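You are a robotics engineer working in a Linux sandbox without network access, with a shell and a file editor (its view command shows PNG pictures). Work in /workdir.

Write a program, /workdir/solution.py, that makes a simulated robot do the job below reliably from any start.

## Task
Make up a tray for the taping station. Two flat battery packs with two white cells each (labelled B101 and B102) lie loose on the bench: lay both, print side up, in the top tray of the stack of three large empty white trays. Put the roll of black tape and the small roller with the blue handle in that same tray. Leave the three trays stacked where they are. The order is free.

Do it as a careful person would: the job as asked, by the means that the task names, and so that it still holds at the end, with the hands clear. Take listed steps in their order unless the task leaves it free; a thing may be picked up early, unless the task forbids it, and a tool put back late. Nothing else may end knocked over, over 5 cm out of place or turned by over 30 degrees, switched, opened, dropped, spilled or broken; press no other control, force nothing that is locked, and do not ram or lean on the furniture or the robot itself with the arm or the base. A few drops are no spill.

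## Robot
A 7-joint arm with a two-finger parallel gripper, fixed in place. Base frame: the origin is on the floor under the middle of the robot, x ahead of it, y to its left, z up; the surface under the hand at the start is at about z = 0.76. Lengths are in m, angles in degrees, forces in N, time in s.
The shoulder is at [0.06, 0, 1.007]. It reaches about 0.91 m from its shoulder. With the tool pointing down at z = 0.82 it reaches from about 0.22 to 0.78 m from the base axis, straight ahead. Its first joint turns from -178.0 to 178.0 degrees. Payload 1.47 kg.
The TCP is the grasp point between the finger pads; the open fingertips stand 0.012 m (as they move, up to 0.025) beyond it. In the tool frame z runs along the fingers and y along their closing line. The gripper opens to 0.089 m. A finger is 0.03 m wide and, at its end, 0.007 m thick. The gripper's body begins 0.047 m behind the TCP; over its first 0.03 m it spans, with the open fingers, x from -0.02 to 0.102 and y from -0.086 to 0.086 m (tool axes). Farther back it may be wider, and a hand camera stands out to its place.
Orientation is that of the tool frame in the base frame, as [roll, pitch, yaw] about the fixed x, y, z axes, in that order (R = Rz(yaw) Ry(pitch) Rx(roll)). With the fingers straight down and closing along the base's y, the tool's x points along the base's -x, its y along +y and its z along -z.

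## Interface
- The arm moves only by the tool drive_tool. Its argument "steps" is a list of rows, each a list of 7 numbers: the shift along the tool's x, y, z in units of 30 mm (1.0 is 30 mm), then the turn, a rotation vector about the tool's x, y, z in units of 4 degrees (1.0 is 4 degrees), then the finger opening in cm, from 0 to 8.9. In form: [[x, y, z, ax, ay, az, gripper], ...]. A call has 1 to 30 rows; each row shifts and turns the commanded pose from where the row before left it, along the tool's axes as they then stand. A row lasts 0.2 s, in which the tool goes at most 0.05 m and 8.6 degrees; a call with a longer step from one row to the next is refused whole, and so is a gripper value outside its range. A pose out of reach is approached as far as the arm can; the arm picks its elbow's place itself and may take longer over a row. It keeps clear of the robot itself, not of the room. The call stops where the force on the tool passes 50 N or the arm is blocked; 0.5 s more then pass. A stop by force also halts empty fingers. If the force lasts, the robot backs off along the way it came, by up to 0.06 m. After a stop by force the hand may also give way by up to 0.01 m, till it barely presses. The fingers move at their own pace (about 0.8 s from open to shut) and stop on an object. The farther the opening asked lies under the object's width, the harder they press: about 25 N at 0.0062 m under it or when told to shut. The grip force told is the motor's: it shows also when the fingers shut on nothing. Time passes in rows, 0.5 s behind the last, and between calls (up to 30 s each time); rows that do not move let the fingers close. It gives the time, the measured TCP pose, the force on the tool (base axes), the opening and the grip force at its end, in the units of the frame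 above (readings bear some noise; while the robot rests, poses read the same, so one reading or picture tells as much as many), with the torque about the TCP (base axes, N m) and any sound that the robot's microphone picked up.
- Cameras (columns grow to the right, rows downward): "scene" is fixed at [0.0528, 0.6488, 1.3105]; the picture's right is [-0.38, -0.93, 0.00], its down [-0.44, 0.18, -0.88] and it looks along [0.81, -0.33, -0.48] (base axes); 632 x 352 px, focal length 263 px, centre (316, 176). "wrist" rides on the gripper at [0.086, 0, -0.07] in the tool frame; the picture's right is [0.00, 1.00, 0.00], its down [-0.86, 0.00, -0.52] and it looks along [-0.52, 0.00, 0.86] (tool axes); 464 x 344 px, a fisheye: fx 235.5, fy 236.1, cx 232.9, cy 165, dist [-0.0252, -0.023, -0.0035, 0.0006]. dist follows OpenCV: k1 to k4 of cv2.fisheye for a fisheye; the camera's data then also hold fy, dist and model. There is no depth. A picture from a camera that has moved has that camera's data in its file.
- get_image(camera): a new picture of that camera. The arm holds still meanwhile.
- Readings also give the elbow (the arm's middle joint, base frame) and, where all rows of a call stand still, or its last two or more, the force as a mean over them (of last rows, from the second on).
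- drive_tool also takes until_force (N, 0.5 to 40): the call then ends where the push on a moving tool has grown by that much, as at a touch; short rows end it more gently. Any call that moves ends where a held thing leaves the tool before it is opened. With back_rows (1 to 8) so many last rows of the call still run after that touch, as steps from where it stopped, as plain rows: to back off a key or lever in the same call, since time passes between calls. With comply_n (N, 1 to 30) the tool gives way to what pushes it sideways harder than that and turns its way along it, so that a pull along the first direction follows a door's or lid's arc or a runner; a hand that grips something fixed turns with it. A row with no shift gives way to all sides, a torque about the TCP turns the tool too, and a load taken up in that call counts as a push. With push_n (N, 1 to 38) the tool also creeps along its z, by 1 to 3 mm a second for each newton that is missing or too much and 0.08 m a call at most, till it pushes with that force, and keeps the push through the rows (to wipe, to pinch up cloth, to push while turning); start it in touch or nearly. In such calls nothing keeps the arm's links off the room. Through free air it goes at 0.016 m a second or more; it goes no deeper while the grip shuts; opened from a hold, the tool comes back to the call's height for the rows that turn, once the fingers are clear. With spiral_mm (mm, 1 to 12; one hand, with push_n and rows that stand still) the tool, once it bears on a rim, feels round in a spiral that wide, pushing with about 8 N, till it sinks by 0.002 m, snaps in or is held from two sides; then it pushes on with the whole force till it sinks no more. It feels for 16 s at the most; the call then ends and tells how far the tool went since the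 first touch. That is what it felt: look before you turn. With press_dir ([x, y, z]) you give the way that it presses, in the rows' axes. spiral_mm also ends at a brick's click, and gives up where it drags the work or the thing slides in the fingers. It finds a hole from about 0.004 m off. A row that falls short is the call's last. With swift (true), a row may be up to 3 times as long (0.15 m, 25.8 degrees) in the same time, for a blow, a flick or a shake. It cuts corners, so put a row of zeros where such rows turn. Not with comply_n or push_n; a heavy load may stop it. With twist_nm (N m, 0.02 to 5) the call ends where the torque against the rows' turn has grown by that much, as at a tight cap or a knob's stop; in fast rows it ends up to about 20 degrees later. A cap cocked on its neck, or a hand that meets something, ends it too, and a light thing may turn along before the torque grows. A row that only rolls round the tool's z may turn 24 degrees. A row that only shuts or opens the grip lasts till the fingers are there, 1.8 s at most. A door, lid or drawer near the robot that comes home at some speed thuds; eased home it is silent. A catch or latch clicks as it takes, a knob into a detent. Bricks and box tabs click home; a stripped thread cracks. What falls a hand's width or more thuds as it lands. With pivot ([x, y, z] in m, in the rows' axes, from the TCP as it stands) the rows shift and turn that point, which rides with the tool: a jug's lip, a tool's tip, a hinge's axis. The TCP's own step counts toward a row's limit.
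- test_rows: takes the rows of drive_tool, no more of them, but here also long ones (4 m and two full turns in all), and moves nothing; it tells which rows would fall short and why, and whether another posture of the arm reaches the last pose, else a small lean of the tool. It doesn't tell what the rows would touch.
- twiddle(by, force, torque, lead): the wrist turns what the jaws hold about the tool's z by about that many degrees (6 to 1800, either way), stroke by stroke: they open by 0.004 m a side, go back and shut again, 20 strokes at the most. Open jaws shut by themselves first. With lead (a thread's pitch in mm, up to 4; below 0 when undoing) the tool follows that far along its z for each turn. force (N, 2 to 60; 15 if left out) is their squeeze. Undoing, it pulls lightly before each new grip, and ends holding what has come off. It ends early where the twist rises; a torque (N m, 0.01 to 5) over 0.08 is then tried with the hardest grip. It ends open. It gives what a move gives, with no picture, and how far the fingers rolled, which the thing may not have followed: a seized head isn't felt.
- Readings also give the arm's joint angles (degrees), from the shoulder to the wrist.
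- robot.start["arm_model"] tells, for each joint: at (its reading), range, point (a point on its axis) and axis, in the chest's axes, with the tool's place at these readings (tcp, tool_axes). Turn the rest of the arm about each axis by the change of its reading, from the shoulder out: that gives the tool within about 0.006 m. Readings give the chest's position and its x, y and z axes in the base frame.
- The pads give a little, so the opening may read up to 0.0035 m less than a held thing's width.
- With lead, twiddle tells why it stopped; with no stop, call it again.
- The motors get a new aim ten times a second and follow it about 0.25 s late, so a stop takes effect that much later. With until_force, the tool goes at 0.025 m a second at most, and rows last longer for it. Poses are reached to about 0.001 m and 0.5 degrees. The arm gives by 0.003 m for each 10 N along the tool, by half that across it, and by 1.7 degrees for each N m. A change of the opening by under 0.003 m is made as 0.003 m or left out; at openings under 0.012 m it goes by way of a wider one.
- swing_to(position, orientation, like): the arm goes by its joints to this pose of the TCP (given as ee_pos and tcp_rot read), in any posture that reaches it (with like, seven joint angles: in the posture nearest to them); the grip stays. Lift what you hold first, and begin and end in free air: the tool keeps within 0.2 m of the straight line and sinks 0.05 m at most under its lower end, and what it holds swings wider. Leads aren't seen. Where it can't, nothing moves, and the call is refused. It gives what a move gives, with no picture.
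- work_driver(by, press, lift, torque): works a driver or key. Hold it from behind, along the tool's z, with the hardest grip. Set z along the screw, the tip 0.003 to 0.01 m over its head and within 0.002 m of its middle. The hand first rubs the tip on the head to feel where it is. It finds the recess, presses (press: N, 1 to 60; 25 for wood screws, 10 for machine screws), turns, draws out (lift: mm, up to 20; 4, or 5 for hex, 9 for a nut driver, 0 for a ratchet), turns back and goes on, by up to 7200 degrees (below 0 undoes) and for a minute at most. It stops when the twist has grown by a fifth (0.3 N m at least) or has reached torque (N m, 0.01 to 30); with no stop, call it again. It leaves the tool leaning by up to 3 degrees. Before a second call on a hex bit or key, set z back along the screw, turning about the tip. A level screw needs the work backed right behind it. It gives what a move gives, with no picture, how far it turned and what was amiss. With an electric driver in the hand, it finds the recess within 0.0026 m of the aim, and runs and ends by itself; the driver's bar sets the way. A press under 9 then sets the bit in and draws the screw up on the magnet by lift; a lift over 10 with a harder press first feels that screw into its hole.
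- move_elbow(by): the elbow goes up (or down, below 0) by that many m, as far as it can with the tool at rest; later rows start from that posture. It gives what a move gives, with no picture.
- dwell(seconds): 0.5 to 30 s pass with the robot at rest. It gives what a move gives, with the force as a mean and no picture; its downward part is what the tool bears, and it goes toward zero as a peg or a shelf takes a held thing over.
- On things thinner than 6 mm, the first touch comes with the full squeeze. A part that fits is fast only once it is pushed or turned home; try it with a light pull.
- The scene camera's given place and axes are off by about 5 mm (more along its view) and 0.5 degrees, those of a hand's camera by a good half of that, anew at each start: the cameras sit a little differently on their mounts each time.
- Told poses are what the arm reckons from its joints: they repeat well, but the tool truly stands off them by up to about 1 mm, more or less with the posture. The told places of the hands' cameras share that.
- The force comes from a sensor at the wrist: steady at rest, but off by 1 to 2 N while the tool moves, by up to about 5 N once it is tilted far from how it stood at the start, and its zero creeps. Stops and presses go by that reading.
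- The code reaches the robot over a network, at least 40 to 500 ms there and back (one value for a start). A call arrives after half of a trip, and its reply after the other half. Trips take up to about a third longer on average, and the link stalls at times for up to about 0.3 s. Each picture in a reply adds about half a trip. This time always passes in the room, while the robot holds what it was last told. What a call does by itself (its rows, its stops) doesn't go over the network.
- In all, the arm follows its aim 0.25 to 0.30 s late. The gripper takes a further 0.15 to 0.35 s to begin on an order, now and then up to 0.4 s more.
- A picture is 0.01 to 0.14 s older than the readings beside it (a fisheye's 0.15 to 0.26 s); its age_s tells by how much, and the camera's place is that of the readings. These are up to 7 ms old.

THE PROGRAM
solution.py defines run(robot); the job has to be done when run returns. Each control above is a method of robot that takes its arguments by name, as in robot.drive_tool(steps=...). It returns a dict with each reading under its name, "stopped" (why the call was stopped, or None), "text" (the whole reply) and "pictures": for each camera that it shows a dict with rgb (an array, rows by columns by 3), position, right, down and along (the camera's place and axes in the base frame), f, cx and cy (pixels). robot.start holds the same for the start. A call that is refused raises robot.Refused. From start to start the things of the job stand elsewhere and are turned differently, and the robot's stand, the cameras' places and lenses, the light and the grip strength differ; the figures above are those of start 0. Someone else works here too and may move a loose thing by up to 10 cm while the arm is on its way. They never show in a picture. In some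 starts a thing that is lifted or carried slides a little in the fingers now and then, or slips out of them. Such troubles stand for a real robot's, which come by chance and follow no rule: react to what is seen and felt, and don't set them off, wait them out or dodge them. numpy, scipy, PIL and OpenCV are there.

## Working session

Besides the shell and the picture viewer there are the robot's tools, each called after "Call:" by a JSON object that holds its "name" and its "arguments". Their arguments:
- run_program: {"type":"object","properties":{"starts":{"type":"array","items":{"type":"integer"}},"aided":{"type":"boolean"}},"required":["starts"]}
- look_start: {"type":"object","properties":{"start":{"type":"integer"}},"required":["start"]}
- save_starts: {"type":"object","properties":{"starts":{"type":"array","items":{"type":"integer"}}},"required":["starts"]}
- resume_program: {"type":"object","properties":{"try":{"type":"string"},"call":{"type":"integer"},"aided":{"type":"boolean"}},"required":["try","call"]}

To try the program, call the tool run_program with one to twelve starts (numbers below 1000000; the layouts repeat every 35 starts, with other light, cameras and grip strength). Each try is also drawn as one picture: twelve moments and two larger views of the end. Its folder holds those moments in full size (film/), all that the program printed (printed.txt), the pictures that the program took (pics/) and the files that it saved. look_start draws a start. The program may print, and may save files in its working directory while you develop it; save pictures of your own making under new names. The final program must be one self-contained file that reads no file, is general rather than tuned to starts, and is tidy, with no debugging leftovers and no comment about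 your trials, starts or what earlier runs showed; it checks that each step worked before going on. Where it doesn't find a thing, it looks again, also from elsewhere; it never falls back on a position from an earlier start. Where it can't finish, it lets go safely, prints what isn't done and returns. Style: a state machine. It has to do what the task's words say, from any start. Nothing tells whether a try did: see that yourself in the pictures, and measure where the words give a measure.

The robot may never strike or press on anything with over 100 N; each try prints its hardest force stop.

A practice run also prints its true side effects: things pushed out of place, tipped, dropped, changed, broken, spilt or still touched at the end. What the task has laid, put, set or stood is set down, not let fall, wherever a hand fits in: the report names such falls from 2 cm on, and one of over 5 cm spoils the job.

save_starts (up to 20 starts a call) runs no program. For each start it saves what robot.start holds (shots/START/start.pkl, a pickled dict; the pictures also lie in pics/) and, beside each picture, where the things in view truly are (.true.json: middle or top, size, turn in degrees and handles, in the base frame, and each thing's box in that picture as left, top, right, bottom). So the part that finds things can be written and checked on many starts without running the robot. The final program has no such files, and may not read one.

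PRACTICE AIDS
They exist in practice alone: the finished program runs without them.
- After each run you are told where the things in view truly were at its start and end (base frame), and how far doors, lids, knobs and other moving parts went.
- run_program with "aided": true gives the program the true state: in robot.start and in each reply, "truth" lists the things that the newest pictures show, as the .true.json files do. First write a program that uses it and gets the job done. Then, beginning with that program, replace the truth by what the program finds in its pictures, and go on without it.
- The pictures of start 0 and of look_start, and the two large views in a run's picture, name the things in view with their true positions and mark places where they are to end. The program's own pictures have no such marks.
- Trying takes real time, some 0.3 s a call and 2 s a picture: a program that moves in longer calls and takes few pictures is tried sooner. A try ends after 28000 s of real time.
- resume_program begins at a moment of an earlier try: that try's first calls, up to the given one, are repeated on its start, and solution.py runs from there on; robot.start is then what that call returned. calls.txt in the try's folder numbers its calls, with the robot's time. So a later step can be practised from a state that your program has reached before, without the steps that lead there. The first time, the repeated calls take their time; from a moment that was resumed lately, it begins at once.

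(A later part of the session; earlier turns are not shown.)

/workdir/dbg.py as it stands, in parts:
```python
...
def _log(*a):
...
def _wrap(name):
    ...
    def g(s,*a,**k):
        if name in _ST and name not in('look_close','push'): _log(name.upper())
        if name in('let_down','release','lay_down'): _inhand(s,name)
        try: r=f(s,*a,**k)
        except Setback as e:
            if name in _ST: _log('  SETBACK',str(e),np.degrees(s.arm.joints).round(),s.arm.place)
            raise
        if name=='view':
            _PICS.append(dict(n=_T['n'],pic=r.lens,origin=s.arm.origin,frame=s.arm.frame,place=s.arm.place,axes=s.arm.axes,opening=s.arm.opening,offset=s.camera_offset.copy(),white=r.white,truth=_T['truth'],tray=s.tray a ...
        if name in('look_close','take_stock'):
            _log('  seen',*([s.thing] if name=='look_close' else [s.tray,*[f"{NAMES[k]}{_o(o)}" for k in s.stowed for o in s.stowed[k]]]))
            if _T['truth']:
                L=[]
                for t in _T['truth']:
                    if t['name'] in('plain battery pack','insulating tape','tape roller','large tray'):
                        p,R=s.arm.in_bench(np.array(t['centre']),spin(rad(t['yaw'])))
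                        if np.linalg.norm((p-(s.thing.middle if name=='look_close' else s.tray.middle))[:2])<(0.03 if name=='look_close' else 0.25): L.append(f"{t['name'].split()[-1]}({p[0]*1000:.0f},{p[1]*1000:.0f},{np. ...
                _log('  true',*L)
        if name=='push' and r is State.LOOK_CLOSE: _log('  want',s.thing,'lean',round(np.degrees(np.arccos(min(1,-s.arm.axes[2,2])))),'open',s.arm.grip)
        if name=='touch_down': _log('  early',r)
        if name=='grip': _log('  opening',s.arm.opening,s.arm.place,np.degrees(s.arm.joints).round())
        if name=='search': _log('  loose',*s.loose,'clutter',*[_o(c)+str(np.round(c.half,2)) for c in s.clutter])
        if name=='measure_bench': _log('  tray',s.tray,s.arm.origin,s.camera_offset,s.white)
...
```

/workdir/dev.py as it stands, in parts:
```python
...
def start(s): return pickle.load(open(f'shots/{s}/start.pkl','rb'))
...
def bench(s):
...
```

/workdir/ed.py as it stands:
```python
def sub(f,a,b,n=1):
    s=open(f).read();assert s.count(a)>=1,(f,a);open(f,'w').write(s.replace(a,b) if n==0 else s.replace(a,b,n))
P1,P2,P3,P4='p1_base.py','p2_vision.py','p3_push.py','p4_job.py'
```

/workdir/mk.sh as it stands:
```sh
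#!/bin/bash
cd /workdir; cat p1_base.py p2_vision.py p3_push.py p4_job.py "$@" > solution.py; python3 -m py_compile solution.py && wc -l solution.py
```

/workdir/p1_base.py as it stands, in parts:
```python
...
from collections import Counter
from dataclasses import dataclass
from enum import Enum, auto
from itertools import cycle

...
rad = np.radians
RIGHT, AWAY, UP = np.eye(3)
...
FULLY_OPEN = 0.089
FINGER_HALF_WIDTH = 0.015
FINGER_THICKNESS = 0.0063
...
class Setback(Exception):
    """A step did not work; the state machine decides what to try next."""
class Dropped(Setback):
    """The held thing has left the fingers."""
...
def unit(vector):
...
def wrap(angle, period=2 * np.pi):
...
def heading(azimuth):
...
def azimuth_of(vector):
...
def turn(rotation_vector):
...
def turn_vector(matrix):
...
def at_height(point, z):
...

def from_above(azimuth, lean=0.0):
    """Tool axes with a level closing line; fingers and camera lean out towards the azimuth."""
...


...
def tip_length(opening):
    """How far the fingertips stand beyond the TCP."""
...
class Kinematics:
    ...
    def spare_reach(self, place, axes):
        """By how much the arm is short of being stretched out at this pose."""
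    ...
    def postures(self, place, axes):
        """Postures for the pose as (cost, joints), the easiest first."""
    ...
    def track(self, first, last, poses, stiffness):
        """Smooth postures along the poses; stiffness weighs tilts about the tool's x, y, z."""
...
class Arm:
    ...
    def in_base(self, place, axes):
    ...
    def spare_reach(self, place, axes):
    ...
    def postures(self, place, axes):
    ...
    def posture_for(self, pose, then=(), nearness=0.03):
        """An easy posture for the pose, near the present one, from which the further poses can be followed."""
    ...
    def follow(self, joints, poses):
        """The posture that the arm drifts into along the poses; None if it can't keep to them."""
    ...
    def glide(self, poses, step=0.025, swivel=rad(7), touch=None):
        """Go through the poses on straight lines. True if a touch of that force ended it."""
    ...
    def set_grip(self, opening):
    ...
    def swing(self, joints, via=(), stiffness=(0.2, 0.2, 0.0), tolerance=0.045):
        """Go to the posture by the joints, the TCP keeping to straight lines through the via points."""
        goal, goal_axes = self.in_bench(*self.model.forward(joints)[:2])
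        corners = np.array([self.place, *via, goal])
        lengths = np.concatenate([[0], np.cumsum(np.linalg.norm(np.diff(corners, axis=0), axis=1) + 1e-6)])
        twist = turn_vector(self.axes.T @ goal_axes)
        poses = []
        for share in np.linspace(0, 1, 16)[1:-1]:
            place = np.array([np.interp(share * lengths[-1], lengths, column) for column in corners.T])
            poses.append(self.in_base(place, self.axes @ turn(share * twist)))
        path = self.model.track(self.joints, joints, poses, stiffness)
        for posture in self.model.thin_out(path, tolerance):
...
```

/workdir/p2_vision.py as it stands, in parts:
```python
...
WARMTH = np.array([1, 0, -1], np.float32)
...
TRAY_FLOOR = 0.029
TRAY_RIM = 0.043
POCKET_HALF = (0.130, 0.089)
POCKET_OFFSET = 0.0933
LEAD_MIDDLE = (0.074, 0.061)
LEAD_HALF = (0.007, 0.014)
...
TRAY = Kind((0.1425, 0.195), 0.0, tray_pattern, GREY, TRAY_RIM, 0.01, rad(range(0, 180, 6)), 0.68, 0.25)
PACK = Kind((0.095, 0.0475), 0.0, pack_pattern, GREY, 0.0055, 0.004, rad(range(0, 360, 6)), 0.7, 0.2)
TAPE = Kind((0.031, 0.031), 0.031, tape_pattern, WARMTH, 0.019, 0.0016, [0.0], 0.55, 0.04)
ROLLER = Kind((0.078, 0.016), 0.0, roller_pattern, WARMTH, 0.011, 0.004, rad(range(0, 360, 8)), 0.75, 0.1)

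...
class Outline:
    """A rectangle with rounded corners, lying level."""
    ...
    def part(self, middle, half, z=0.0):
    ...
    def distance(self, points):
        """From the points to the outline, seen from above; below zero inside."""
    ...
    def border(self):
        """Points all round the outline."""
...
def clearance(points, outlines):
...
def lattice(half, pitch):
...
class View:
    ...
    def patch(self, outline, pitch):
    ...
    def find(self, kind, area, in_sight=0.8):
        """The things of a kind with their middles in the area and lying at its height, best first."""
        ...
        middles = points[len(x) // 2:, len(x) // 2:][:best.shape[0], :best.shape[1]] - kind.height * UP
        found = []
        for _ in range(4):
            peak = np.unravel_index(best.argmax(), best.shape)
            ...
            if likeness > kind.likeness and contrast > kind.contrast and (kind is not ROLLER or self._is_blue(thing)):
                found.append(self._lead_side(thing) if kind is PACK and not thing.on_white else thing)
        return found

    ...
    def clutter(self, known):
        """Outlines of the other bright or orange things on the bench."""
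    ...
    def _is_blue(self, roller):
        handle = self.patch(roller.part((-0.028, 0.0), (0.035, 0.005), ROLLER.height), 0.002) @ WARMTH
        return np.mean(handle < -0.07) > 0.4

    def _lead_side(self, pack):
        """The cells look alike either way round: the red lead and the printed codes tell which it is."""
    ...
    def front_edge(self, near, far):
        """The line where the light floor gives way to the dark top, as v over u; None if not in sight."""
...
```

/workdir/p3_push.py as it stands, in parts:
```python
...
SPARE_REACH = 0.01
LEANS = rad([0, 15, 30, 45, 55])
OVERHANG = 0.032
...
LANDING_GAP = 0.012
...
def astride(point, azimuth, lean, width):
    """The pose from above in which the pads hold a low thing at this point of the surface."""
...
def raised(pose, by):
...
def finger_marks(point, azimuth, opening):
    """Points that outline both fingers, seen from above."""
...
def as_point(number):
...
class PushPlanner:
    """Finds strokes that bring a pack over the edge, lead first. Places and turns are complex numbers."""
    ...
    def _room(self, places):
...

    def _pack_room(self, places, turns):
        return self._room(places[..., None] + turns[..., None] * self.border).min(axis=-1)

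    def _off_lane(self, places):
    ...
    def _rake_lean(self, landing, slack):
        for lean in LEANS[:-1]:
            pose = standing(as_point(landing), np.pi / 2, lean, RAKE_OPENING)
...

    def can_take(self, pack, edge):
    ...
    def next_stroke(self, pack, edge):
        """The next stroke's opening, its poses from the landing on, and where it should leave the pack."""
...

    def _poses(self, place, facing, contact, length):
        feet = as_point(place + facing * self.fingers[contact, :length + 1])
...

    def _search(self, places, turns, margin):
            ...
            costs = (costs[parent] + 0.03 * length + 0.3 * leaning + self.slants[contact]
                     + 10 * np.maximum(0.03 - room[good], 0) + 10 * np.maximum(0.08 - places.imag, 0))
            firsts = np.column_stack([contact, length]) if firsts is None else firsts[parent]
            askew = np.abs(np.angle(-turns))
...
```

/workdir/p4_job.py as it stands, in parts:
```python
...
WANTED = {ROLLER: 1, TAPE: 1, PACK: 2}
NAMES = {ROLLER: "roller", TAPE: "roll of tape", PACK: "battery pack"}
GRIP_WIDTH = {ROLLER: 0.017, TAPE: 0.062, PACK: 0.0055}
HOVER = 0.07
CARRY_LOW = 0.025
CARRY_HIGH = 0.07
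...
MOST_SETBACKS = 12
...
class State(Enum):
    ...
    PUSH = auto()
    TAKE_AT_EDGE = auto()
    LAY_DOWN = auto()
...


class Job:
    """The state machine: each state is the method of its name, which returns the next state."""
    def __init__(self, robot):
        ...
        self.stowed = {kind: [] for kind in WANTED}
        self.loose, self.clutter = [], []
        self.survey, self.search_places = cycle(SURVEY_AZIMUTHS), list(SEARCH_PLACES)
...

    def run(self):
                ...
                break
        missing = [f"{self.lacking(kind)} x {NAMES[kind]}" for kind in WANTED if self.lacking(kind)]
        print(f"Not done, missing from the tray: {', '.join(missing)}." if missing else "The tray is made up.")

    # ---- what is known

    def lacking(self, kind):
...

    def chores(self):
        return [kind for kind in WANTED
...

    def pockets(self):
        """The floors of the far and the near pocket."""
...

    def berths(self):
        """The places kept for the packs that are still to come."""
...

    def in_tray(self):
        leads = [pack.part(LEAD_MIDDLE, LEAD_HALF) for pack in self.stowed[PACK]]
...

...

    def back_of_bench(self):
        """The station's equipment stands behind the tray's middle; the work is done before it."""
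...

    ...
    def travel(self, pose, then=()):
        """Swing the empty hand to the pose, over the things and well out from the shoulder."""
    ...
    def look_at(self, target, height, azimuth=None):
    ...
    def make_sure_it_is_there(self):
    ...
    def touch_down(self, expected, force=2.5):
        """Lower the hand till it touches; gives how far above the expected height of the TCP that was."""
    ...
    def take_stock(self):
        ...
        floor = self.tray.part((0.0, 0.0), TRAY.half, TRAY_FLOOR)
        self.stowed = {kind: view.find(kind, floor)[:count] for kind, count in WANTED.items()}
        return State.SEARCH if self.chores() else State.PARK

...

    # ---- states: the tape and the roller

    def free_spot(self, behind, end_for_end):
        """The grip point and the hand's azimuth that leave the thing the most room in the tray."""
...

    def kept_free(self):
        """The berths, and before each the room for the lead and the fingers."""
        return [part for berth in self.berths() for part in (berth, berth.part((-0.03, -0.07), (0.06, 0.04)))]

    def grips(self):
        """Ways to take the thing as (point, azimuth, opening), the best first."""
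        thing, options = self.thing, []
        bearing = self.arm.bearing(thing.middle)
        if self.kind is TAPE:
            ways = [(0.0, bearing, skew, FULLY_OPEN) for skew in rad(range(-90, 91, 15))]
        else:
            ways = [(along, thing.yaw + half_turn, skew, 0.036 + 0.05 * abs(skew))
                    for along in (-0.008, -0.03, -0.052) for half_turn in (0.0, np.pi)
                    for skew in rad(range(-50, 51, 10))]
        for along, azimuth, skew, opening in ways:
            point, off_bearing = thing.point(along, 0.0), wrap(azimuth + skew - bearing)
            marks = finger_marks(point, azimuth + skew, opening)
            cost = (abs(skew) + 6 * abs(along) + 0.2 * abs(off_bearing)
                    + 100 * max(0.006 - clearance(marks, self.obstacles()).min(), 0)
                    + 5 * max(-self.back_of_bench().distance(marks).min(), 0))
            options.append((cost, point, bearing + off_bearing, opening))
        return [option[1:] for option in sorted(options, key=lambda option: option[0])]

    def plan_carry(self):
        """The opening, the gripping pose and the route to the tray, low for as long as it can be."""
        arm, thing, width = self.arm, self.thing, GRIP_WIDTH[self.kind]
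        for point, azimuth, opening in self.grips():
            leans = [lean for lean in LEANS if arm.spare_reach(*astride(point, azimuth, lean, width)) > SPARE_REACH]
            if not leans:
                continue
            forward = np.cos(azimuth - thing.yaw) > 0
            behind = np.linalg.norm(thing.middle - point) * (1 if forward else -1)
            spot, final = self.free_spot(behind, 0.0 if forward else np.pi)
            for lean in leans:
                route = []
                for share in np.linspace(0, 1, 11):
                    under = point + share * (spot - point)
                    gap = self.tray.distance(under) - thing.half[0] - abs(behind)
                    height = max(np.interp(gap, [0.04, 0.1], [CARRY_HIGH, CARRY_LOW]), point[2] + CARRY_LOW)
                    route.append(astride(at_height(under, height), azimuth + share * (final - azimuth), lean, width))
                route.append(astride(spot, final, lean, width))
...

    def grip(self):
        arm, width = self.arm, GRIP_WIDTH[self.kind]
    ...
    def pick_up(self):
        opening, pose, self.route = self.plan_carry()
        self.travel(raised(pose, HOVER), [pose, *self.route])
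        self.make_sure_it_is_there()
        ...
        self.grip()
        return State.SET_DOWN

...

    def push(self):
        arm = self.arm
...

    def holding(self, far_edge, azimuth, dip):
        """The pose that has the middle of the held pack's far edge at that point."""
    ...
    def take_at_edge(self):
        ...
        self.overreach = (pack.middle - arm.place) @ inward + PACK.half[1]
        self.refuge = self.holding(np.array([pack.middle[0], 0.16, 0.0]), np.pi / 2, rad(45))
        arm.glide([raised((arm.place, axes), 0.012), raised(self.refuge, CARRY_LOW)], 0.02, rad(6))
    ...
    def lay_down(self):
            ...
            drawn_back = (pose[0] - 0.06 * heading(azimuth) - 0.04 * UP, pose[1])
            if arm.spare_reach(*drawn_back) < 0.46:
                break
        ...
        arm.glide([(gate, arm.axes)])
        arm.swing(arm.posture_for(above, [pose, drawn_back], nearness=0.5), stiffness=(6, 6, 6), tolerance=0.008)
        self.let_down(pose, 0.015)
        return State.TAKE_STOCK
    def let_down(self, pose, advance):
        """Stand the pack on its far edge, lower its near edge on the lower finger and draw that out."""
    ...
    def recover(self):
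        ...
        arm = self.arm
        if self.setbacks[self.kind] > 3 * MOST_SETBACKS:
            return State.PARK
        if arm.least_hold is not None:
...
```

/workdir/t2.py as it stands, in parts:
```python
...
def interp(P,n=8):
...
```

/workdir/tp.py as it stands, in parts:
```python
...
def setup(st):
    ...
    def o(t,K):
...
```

```bash
cd /workdir && python3 - <<'E'
from ed import *
sub(P2,'''        handle = self.patch(roller.part((-0.028, 0.0), (0.035, 0.005), ROLLER.height), 0.002) @ WARMTH
        return np.mean(handle < -0.07) > 0.4''','''        handle = self.patch(roller.part((-0.028, 0.0), (0.035, 0.005), ROLLER.height), 0.002)
        return np.mean(handle[..., 2] > 1.25 * handle[..., 0] + 0.05) > 0.4''')
sub(P2,'''                found.append(self._lead_side(thing) if kind is PACK and not thing.on_white else thing)
        return found''','''                found[self._lead_side(thing) if kind is PACK and not thing.on_white else thing] = likeness
        return sorted(found, key=found.get, reverse=True)''')
sub(P2,'        found = []\n        for _ in range(4):','        found = {}\n        for _ in range(4):')
sub(P2,'TRAY_RIM = 0.043\n','TRAY_DIVIDER = 0.038\nTRAY_RIM = 0.043\n')
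sub(P2,'rad(range(0, 360, 8)), 0.75, 0.1)','rad(range(0, 360, 8)), 0.76, 0.1)')

# planner: keep the pack on the bench; nudging
sub(P3,'''                     + 10 * np.maximum(0.03 - room[good], 0) + 10 * np.maximum(0.08 - places.imag, 0))''',
'''                     + 10 * np.maximum(0.03 - room[good], 0)
                     + 10 * np.maximum(0.005 - self._borders(places, turns).imag.min(axis=-1), 0))''')
sub(P3,'''    def _pack_room(self, places, turns):
        return self._room(places[..., None] + turns[..., None] * self.border).min(axis=-1)
''','''    def _borders(self, places, turns):
        return places[..., None] + turns[..., None] * self.border

    def _pack_room(self, places, turns):
        return self._room(self._borders(places, turns)).min(axis=-1)
''')
sub(P3,'''    def _poses(self, place''','''    def nudge(self, pack, trespass):
        """The poses of the stroke, on a side that rests on the tray's walls, that best gets the pack off them.

        trespass tells for points how far they lie beyond the foot of those walls."""
        place, facing = complex(*pack.middle[:2]), np.exp(1j * pack.yaw)
        corners = self._borders(place + facing * self.shifts, facing * self.turns)[..., :-1]
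        fingers = place + facing * self.fingers
        costs = np.linalg.norm(np.maximum(trespass(as_point(corners)) + 0.012, 0), axis=-1)
        costs += 0.002 * np.arange(costs.shape[1]) + 0.03 * self.slants[:, None]
        usable = trespass(as_point(fingers[:, :1])) > LANDING_GAP + FINGER_THICKNESS - 0.006
        costs = np.where(usable & (np.abs(fingers - self.shoulder) < self.leaning_reach), costs, np.inf)[:, 1:6]
        if np.isinf(costs.min()):
            raise Setback("no way to push the pack off the tray's walls")
        contact, length = np.unravel_index(costs.argmin(), costs.shape)
        return self._poses(place, facing, contact, length + 1)

    def _poses(self, place''')

s=open(P4).read()
def between(a,b,new):
    global s
    i=s.index(a);j=s.index(b,i);s=s[:i]+new+s[j:]
between('HOVER = 0.07','HOVER = 0.07','SEAT_SLACK = {ROLLER: 0.01, TAPE: 0.005, PACK: 0.006}\n')
between('BERTH = ','BERTH = ','CARRY_LINE = 0.17\nFOLDED = 0.46\n')
between('    TAKE_AT_EDGE = auto()','    TAKE_AT_EDGE = auto()','    NUDGE = auto()\n')
between('        missing = [','    # ---- what is known','''        faults = [f"a {NAMES[kind]} is not in the tray" for kind in WANTED for _ in range(self.lacking(kind))]
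        faults += [f"the {NAMES[kind]} does not lie flat in the tray" for kind, _ in self.astray()]
        print(f"Not done: {'; '.join(faults)}." if faults else "The tray is made up.")

''')
between('    def chores(self):','    def pockets(self)','''    def worth_trying(self, kind):
        return self.setbacks[kind] < MOST_SETBACKS * WANTED.get(kind, 1)

    def chores(self):
        return [kind for kind in WANTED if self.lacking(kind) and self.worth_trying(kind)]

''')
between('    def in_tray(self):','    def back_of_bench','''    def kept_free(self):
        """The berths, and before each the room for the lead and the fingers."""
        return [part for berth in self.berths() for part in (berth, berth.part((-0.03, -0.07), (0.06, 0.04)))]

    def in_tray(self):
        return sum(self.stowed.values(), [])

    def seated(self, kind, thing):
        return min(pocket.distance(thing.border()).max() for pocket in self.pockets()) < SEAT_SLACK[kind]

    def astray(self):
        """What lies on the tray's walls, on something else or in a pack's way, as (kind, thing)."""
        def in_the_way(thing):
            others = [other for other in self.in_tray() if other is not thing]
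            return clearance(thing.border(), others + self.kept_free()).min() < -0.006

        return [(kind, thing) for kind in sorted(WANTED, key=lambda kind: kind is not self.kind)
                for thing in self.stowed[kind]
                if not self.seated(kind, thing) or kind is not PACK and in_the_way(thing)]

    def take_up(self, kind, thing):
        """Make it the thing to work on, at about the height at which it must lie where it is."""
        if self.tray.distance(thing.middle) < 0:
            level = TRAY_FLOOR if self.seated(kind, thing) else (TRAY_FLOOR + TRAY_RIM) / 2
        else:
            level = TRAY_RIM / 2 if self.tray.distance(thing.border()).min() < -0.004 else 0.0
        self.kind, self.thing = kind, replace(thing, middle=at_height(thing.middle, level))

    def ground(self, points):
        """The greatest height of the bench, the tray and the packs in it under the points."""
        inside = self.tray.part((0.0, 0.0), np.add(POCKET_HALF, (0.0, POCKET_OFFSET)))
        return np.select([clearance(points, self.stowed[PACK]) < 0, clearance(points, self.pockets()) < -0.002,
                          inside.distance(points) < -0.002, self.tray.distance(points) < 0],
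                         [TRAY_FLOOR + PACK.height, TRAY_FLOOR, TRAY_DIVIDER, TRAY_RIM], 0.0).max()

    def obstacles(self):
        others = [other for other in self.loose + self.in_tray() + self.clutter
                  if np.linalg.norm((other.middle - self.thing.middle)[:2]) > 0.03]
        return others if self.thing.middle[2] > 0 else [self.tray, *others]

''')
between('''        self.stowed = {kind: view.find(kind, floor)''','    # ---- states: the tape and the roller','''        for kind, count in WANTED.items():
            self.stowed[kind] = [thing for thing in view.find(kind, floor) if floor.distance(thing.middle) < 0][:count]
        for kind, thing in self.astray():
            if self.worth_trying(kind):
                self.setbacks[kind] += 1
                self.stowed[kind].remove(thing)
                self.take_up(kind, thing)
                return State.LOOK_CLOSE
        return State.SEARCH if self.chores() else State.PARK

    def loose_things(self, view, target, half):
        area = Outline(at_height(target, 0.0), 0.0, half)
        found = {kind: [thing for thing in view.find(kind, area, in_sight=0.7)
                        if self.tray.distance(thing.middle) > -0.01][:self.lacking(kind)]
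                 for kind in WANTED if self.lacking(kind)}
        self.loose = sum(found.values(), [])
        return found

    def search(self):
        """Look the bench over, part by part; the small things go first, as they hinder the pushing."""
        self.kind = None
        for place in list(self.search_places):
            view = self.look_at(at_height(place, 0.0), 0.42)
            found = self.loose_things(view, place, (0.3, 0.2))
            self.clutter, self.edge = view.clutter([self.tray, *self.loose]), 0.0
            for kind in self.chores():
                if found[kind]:
                    self.take_up(kind, found[kind][0])
                    self.search_places.sort(key=lambda other: other != place)
                    return State.LOOK_CLOSE
        self.setbacks.update({kind: MOST_SETBACKS * WANTED[kind] // 2 for kind in self.chores()})
        return State.TAKE_STOCK

    def look_close(self):
        target = self.thing.middle
        view = self.look_at(target, 0.24 + target[2])
        found = view.find(self.kind, Outline(target, 0.0, (0.11, 0.11)), in_sight=0.7)
        found = [thing for thing in found if clearance(thing.middle, self.stowed[self.kind]) > 0]
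        if not found:
            raise Setback(f"the {NAMES[self.kind]} is not in sight")
        self.take_up(self.kind, found[0])
        if np.linalg.norm(self.thing.middle - target) > 0.05:
            return State.LOOK_CLOSE
        self.loose_things(view, target, (0.22, 0.18))
        edge = view.front_edge(-0.02, 0.02)
        if edge is not None and view.place[1] > -0.02 and abs(edge[1]) < 0.015:
            self.edge = edge(self.thing.middle[0])
        if self.kind is PACK:
            return State.NUDGE if self.thing.middle[2] > 0 else State.PUSH
        return State.PICK_UP

''')
between('    def free_spot(self','    def grip(self):','''    def free_spots(self, behind, end_for_end):
        """Grip points in the tray, each with the hand's azimuth, those with the most room first."""
        kind, options = self.kind, []
        taken = self.in_tray() + [pack.part(LEAD_MIDDLE, LEAD_HALF) for pack in self.stowed[PACK]]
        for slant in rad([0, 20, -20]) if kind is TAPE else rad([0, 90, -90]):
            azimuth = self.tray.yaw + np.pi / 2 + slant
            body = Outline(behind * heading(azimuth), azimuth + end_for_end, kind.half, kind.rounding).border()
            fingers = finger_marks(np.zeros(3), azimuth, GRIP_WIDTH[kind])
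            for pocket, packs_pass in zip(self.pockets(), (False, bool(self.berths()))):
                points = pocket.point(*lattice(pocket.half, 0.002)).reshape(-1, 1, 3)
                both = points + np.vstack([body, fingers])
                room = np.minimum(np.minimum(-pocket.distance(both), clearance(both, taken)).min(axis=1),
                                  clearance(points + body, self.kept_free()).min(axis=1) - 0.003)
                merit = np.minimum(room, 0.009) - 0.02 * np.linalg.norm(points[:, 0] - self.arm.shoulder, axis=1)
                options.append((0.006 * abs(slant) + 0.008 * packs_pass - merit.max(),
                                points[merit.argmax(), 0], azimuth))
        return [option[1:] for option in sorted(options, key=lambda option: option[0])]

    def grips(self):
        """Ways to take the thing as (point, azimuth, opening), the best first."""
        thing, options = self.thing, []
        bearing = self.arm.bearing(thing.middle)
        if self.kind is TAPE:
            ways = [(0.0, bearing, skew, FULLY_OPEN) for skew in rad(range(-90, 91, 10))]
        else:
            ways = [(along, thing.yaw + half_turn, skew, 0.034 + 0.05 * abs(skew))
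                    for along in (-0.008, -0.03, -0.052) for half_turn in (0.0, np.pi)
                    for skew in rad(range(-50, 51, 10))]
        for along, azimuth, skew, opening in ways:
            azimuth = bearing + wrap(azimuth + skew - bearing)
            sweep = Outline(thing.point(along, 0.0), azimuth, (FINGER_HALF_WIDTH, opening / 2 + FINGER_THICKNESS))
            point = at_height(sweep.middle, self.ground(sweep.point(*lattice(sweep.half, 0.003))))
            marks = finger_marks(point, azimuth, opening)
            cost = (abs(skew) + 6 * abs(along) + 0.2 * abs(azimuth - bearing) + 0.5 * max(-np.sin(azimuth), 0)
                    + 100 * max(0.006 - clearance(marks, self.obstacles()).min(), 0)
                    + 5 * max(-self.back_of_bench().distance(marks).min(), 0) * (point[2] == 0)
                    + 60 * max(point[2] - thing.middle[2], 0)
                    + 0.4 * sum(abs(wrap(azimuth - tried)) < 0.25 for tried in self.failed_grips))
            options.append((cost, point, azimuth, opening))
        return [option[1:] for option in sorted(options, key=lambda option: option[0])]

    def route_to(self, spot, point, azimuths, lean, overhang):
        """The poses from the point, in over the near pocket, to the spot; low while clear of the tray."""
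        entry = np.array([np.clip(point[0], -0.09, 0.09), CARRY_LINE, 0.0])
        corners = [point, spot] if self.thing.on_white else [point, entry, spot]
        route = []
        for under, azimuth in zip(along_line(corners, 13), np.linspace(*azimuths, 13)):
            height = np.interp(self.tray.distance(under) - overhang, [0.04, 0.1], [CARRY_HIGH, CARRY_LOW])
            route.append(astride(at_height(under, height), azimuth, lean, GRIP_WIDTH[self.kind]))
        return [*route, astride(spot, azimuths[1], lean, GRIP_WIDTH[self.kind])]

    def plan_carry(self):
        """The opening, the gripping pose and the route to the tray; the hand keeps its lean all the way."""
        arm, thing, width = self.arm, self.thing, GRIP_WIDTH[self.kind]
        for point, azimuth, opening in self.grips():
            leans = [lean for lean in LEANS if arm.spare_reach(*astride(point, azimuth, lean, width)) > SPARE_REACH]
            if not leans:
                continue
            forward = np.cos(azimuth - thing.yaw) > 0
            behind = np.linalg.norm((thing.middle - point)[:2]) * (1 if forward else -1)
            for (spot, final), lean in product(self.free_spots(behind, 0.0 if forward else np.pi)[:4], leans):
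                route = self.route_to(spot, point, (azimuth, final), lean, thing.half[0] + abs(behind))
                if lean <= max(leans[0], rad(45)) and all(SPARE_REACH < arm.spare_reach(*pose) < FOLDED for pose in route):
                    return opening, astride(point, azimuth, lean, width), route
        raise Setback(f"the {NAMES[self.kind]} is out of reach")

''')
between('''        self.travel(raised(pose, HOVER), [pose, *self.route])''','''        self.travel(raised(pose, HOVER), [pose, *self.route])''','''        self.failed_grips.append(azimuth_of(pose[1][:, 0]))
''')
between('        return State.SET_DOWN','        return State.SET_DOWN','        self.failed_grips.clear()\n')
between('    def push(self):','    def holding(self','''    def planner(self):
        return PushPlanner(self.arm, [self.back_of_bench(), *self.obstacles()], self.lanes)

    def hover_before(self, opening, poses):
        self.travel(raised(poses[0], HOVER), poses)
        self.arm.set_grip(opening)
        self.make_sure_it_is_there()

    def stroke(self, poses):
        """Push along the poses, back off and rise; a stroke that meets resistance is cut short."""
        arm = self.arm
        self.setbacks[PACK] += arm.glide(poses, 0.005, rad(3), touch=14.0)
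        back = 0.004 * unit(poses[-2][0] - poses[-1][0])
        arm.glide([(arm.place + back + rise * UP, arm.axes) for rise in (0.001, HOVER)])

    def push(self):
        planner = self.planner()
        if planner.can_take(self.thing, self.edge):
            return State.TAKE_AT_EDGE
        opening, poses, expected = planner.next_stroke(self.thing, self.edge)
        self.hover_before(opening, poses)
        level = self.touch_down(poses[0][0][2])
        if level > 0.004:
            raise Setback("the fingers came down on something")
        self.stroke([raised(pose, level + 0.001) for pose in poses])
        self.thing = expected
        return State.LOOK_CLOSE

    def nudge(self):
        """A pack on the tray's walls is pushed into a pocket or, if it is mostly outside, back on the bench."""
        pack = self.thing
        if pack.on_white:
            trespass = min(self.pockets(), key=lambda pocket: pocket.distance(pack.middle)).distance
        else:
            def trespass(points):
                return -self.tray.distance(points)
        poses = self.planner().nudge(pack, trespass)
        tips = np.array([place + tip_length(0.0) * axes[:, 2] for place, axes in poses])
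        swept = tips[:, None] + Outline(np.zeros(3), 0.0, (0.02, 0.02), 0.02).border()
        poses = [raised(pose, max(self.ground(swept), TRAY_DIVIDER) + 0.002) for pose in poses]
        self.hover_before(0.0, poses)
        if self.arm.glide(poses[:1], 0.005, touch=3.0):
            raise Setback("the fingers came down on something")
        self.stroke(poses)
        return State.TAKE_STOCK

''')
s=s.replace('np.array([pack.middle[0], 0.16, 0.0])','np.array([pack.middle[0], CARRY_LINE, 0.0])').replace('arm.spare_reach(*drawn_back) < 0.46','arm.spare_reach(*drawn_back) < FOLDED')
between('''        arm.swing(arm.posture_for(above''','        self.let_down(pose, 0.015)','''        entry = next((point for point in np.linspace([above[0][0], *gate[1:]], above[0], 12)
                      if arm.spare_reach(point, arm.axes) < FOLDED - 0.02), above[0])
        arm.swing(arm.posture_for(above, [pose, drawn_back], nearness=0.5), [entry], stiffness=(6, 6, 6), tolerance=0.008)
''')
s=s.replace('self.loose, self.clutter = [], []','self.loose, self.clutter, self.failed_grips = [], [], []')
s=s.replace('''        if self.setbacks[self.kind] > 3 * MOST_SETBACKS:
''','''        if self.setbacks[self.kind] > 3 * MOST_SETBACKS or not self.worth_trying(None):
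''')
open(P4,'w').write(s)
sub(P1,'from dataclasses import dataclass','from dataclasses import dataclass, replace')
sub(P1,'from itertools import cycle','from itertools import cycle, product')
sub(P1,'def from_above(','''def along_line(corners, count):
    """Evenly spaced points on the line through the corners."""
    lengths = np.concatenate([[0], np.cumsum(np.linalg.norm(np.diff(corners, axis=0), axis=1) + 1e-6)])
    return np.column_stack([np.interp(np.linspace(0, lengths[-1], count), lengths, column)
                            for column in np.transpose(corners)])


def from_above(''')
sub(P1,'''        corners = np.array([self.place, *via, goal])
        lengths = np.concatenate([[0], np.cumsum(np.linalg.norm(np.diff(corners, axis=0), axis=1) + 1e-6)])
        twist = turn_vector(self.axes.T @ goal_axes)
        poses = []
        for share in np.linspace(0, 1, 16)[1:-1]:
            place = np.array([np.interp(share * lengths[-1], lengths, column) for column in corners.T])
            poses.append(self.in_base(place, self.axes @ turn(share * twist)))
        path = self.model.track(self.joints, joints, poses, stiffness)''','''        twist = turn_vector(self.axes.T @ goal_axes)
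        poses = [self.in_base(place, self.axes @ turn(share * twist))
                 for place, share in zip(along_line([self.place, *via, goal], 16), np.linspace(0, 1, 16))]
        path = self.model.track(self.joints, joints, poses[1:-1], stiffness)''')
E
cat > t8.py <<'E'
from tp import *
exec(open('p4_job.py').read())
from multiprocessing import Pool
def job(st):
    a,T=setup(st);j=Job(a.robot);j.arm=a;j.tray=Outline(0.263*AWAY,0,TRAY.half);return j,a,T
def f(st):
    j,a,T=job(st);o=[]
    for K in(ROLLER,TAPE):
        j.loose=T[PACK];j.take_up(K,T[K][0]);t0=time.time();op,pose,route=j.plan_carry()
        ok=any(a.follow(q,[pose,*route]) is not None for _,q in a.postures(*raised(pose,HOVER)))
        e=route[-1][0]+0.02*route[-1][1][:,2]
        o.append(f"az{np.degrees(azimuth_of(pose[1][:,0])):.0f} lean{np.degrees(np.arccos(-pose[1][2,2])):.0f} op{op:.3f} {e[:2].round(2)} {'' if ok else 'NOFOLLOW'} {time.time()-t0:.1f}s")
        j.stowed[K]=[Outline(at_height(e,TRAY_FLOOR),np.pi/2,K.half,K.rounding)];j.stowed[PACK]=[Outline(np.array([-.023,.396,.029]),np.pi,PACK.half)]
    return ' | '.join([str(st),*o])
if __name__=='__main__': print(*Pool(8).map(f,range(35)),sep='\n')
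E
OMP_NUM_THREADS=1 python3 t8.py
```

```text
0 | az78 lean15 op0.034 [0.1  0.35]  1.2s | az110 lean0 op0.089 [-0.04  0.31]  1.4s
1 | az74 lean30 op0.034 [0.1  0.37]  1.1s | az104 lean15 op0.089 [-0.04  0.31]  1.4s
2 | az28 lean15 op0.034 [0.1  0.37]  1.2s | az117 lean0 op0.089 [-0.04  0.31]  1.4s
3 | az-0 lean15 op0.034 [0.1  0.35]  1.1s | az110 lean0 op0.089 [-0.04  0.31]  1.4s
4 | az1 lean15 op0.034 [0.1  0.35]  1.2s | az105 lean0 op0.089 [-0.04  0.31]  1.4s
5 | az48 lean0 op0.034 [0.1  0.35]  1.1s | az118 lean0 op0.089 [-0.04  0.31]  1.5s
6 | az71 lean15 op0.034 [0.1  0.37]  1.2s | az117 lean0 op0.089 [-0.04  0.31]  1.4s
7 | az51 lean30 op0.034 [0.1  0.37]  1.1s | az103 lean0 op0.089 [-0.04  0.31]  1.3s
8 | az157 lean30 op0.034 [0.1  0.37]  1.2s | az140 lean0 op0.089 [-0.04  0.31]  1.4s
9 | az91 lean30 op0.034 [0.1  0.37]  1.2s | az107 lean15 op0.089 [-0.04  0.31]  1.4s
10 | az1 lean30 op0.034 [0.1  0.37]  1.2s | az140 lean0 op0.089 [-0.04  0.31]  1.4s
11 | az4 lean15 op0.034 [0.1  0.37]  1.1s | az97 lean0 op0.089 [-0.04  0.31]  1.3s
12 | az6 lean15 op0.034 [0.1  0.37]  1.2s | az111 lean0 op0.089 [-0.04  0.31]  1.4s
13 | az18 lean0 op0.034 [0.1  0.35]  1.1s | az116 lean0 op0.089 [-0.04  0.31]  1.4s
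14 | az5 lean45 op0.043 [0.1  0.37]  1.2s | az107 lean15 op0.089 [-0.04  0.31]  1.4s
15 | az110 lean30 op0.034 [0.1  0.37]  1.1s | az96 lean0 op0.089 [-0.04  0.31]  1.4s
16 | az-0 lean15 op0.034 [0.1  0.37]  1.1s | az102 lean0 op0.089 [-0.04  0.31]  1.4s
17 | az67 lean15 op0.034 [0.1  0.35]  1.1s | az110 lean0 op0.089 [-0.04  0.31]  1.4s
18 | az11 lean45 op0.034 [0.1  0.37]  1.2s | az108 lean0 op0.089 [-0.04  0.31]  1.4s
19 | az11 lean55 op0.051 [0.1  0.35] NOFOLLOW 1.2s | az104 lean0 op0.089 [-0.04  0.31]  1.4s
20 | az117 lean30 op0.034 [0.1  0.37]  1.2s | az96 lean0 op0.089 [-0.04  0.31]  1.5s
21 | az76 lean30 op0.034 [0.1  0.37]  1.1s | az100 lean0 op0.089 [-0.04  0.31]  1.4s
22 | az28 lean30 op0.034 [0.1  0.35]  1.1s | az109 lean15 op0.089 [-0.04  0.31]  1.4s
23 | az20 lean30 op0.034 [0.1  0.37]  1.1s | az103 lean15 op0.089 [-0.04  0.31]  1.4s
24 | az78 lean15 op0.034 [0.1  0.35]  1.1s | az112 lean0 op0.089 [-0.04  0.31]  1.4s
25 | az149 lean0 op0.034 [0.1  0.35]  1.2s | az131 lean0 op0.089 [0.03 0.31]  1.4s
26 | az-10 lean15 op0.034 [0.1  0.35]  1.2s | az112 lean0 op0.089 [-0.04  0.31]  1.4s
27 | az1 lean30 op0.034 [0.1  0.37]  1.1s | az107 lean0 op0.089 [-0.04  0.31]  1.4s
28 | az19 lean15 op0.034 [0.1  0.35]  1.1s | az116 lean0 op0.089 [-0.04  0.31]  1.4s
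29 | az12 lean0 op0.034 [0.1  0.36]  1.1s | az125 lean0 op0.089 [-0.    0.31]  1.4s
30 | az-1 lean15 op0.034 [0.1  0.37]  1.1s | az112 lean0 op0.089 [-0.04  0.31]  1.4s
31 | az56 lean30 op0.034 [0.1  0.35]  1.1s | az104 lean15 op0.089 [-0.04  0.31]  1.4s
32 | az141 lean30 op0.034 [0.1  0.37]  0.3s | az107 lean0 op0.089 [-0.04  0.31]  0.3s
33 | az0 lean0 op0.034 [0.1  0.35]  0.3s | az134 lean15 op0.089 [0.03 0.31]  0.3s
34 | az81 lean30 op0.034 [0.1  0.35]  0.3s | az110 lean15 op0.089 [-0.04  0.31]  0.3s
```

```bash
cd /workdir && cat >> ed.py <<'E'
def between(f,a,b,new):
    s=open(f).read();i=s.index(a);j=s.index(b,i);open(f,'w').write(s[:i]+new+s[j:])
E
python3 - <<'E'
from ed import *
sub(P3,'LEANS = rad([0, 15, 30, 45, 55])','LEANS = rad([0, 15, 30, 45])\nUTMOST_LEANS = rad([55, 65])')
sub(P3,'LEANS[:-1]','LEANS')
between(P4,'        for point, azimuth, opening in self.grips():','        raise Setback(f"the {NAMES[self.kind]} is out of reach")','''        for leans, (point, azimuth, opening) in product((LEANS, UTMOST_LEANS), self.grips()):
            leans = [lean for lean in leans if arm.spare_reach(*astride(point, azimuth, lean, width)) > SPARE_REACH]
            if not leans:
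                continue
            forward = np.cos(azimuth - thing.yaw) > 0
            behind = np.linalg.norm((thing.middle - point)[:2]) * (1 if forward else -1)
            for (spot, final), lean in product(self.free_spots(behind, 0.0 if forward else np.pi)[:4], leans):
                pose = astride(point, azimuth, lean, width)
                route = self.route_to(spot, point, (azimuth, final), lean, thing.half[0] + abs(behind))
                if all(SPARE_REACH < arm.spare_reach(*step) < FOLDED for step in route) and any(
                        arm.follow(joints, route) is not None for _, joints in arm.postures(*pose)):
                    return opening, pose, route
''')
sub(P4,'''        return [option[1:] for option in sorted(options, key=lambda option: option[0])]

    def route_to''','''        options.sort(key=lambda option: option[0])
        return [option[1:] for option in options if option[0] < options[0][0] + 1.5]

    def route_to''')
E
OMP_NUM_THREADS=1 python3 t8.py | grep -E '^(19|14|18) |NOF|lean[56]'
cat > slip.py <<'E'

# ---- DEV ONLY: let go at a random place near the tray, to practise the recovery
import hashlib as _h
_RNG=None;_N=Counter()
def _drop(s):
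    a=s.arm;a.least_hold=None;_log('  FORCED at',a.place,NAMES[s.kind]);a.set_grip(0.089)
    s.robot.dwell(seconds=1.0);raise Dropped('forced')
_sd=Job.set_down
def _set_down(s):
    _N[s.kind]+=1
    if _N[s.kind]>_DROPS[s.kind]: return _sd(s)
    R=s.route[:-1];P=[]
    for (p,A),(q,B) in zip(R,R[1:]):
        for f in np.linspace(0,1,5,endpoint=False): P.append((p+f*(q-p),A@turn(f*turn_vector(A.T@B))))
    d=[s.tray.distance(p+0.022*A[:,2]) for p,A in P]
    C=[i for i in range(len(P)) if (-0.04<d[i]<0.04 if _RNG.random()<0.9 else d[i]<0)] or [len(P)//2]
    k=_RNG.choice(C);s.arm.glide(R[:k//5+1]+[P[k]],0.035,rad(8));_drop(s)
Job.set_down=_set_down
_ld=Job.lay_down
def _lay_down(s):
    key=len(s.stowed[PACK]);_N[key]+=1
    if _N[key]>_DROPS[PACK]: return _ld(s)
    a=s.arm;th=a.model.thin_out
    def thin(path,tol):
        k=_RNG.integers(2,len(path)-2);return th(path[:k+1],tol)
    a.model.thin_out=thin;s.let_down=lambda *x:_drop(s)
    try: return _ld(s)
    finally: del a.model.thin_out;del s.let_down
Job.lay_down=_lay_down
_DROPS={ROLLER:2,TAPE:2,PACK:1}
_run=run
def run(robot):
    global _RNG
    _RNG=np.random.default_rng(int(_h.md5(robot.start['pictures']['wrist']['rgb'].tobytes()).hexdigest()[:8],16));_run(robot)
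E
python3 - <<'E'
from ed import *
sub('dbg.py',"(0.03 if name=='look_close' else 0.25)","(0.04 if name=='look_close' else 0.33)")
E
./mk.sh dbg.py slip.py
```

```text
14 | az5 lean45 op0.043 [0.1  0.37]  1.2s | az107 lean15 op0.089 [-0.04  0.31]  1.5s
18 | az11 lean45 op0.034 [0.1  0.37]  1.3s | az108 lean0 op0.089 [-0.04  0.31]  1.5s
19 | az11 lean45 op0.051 [0.1  0.33]  1.5s | az104 lean0 op0.089 [-0.04  0.31]  1.7s
1496 solution.py
```

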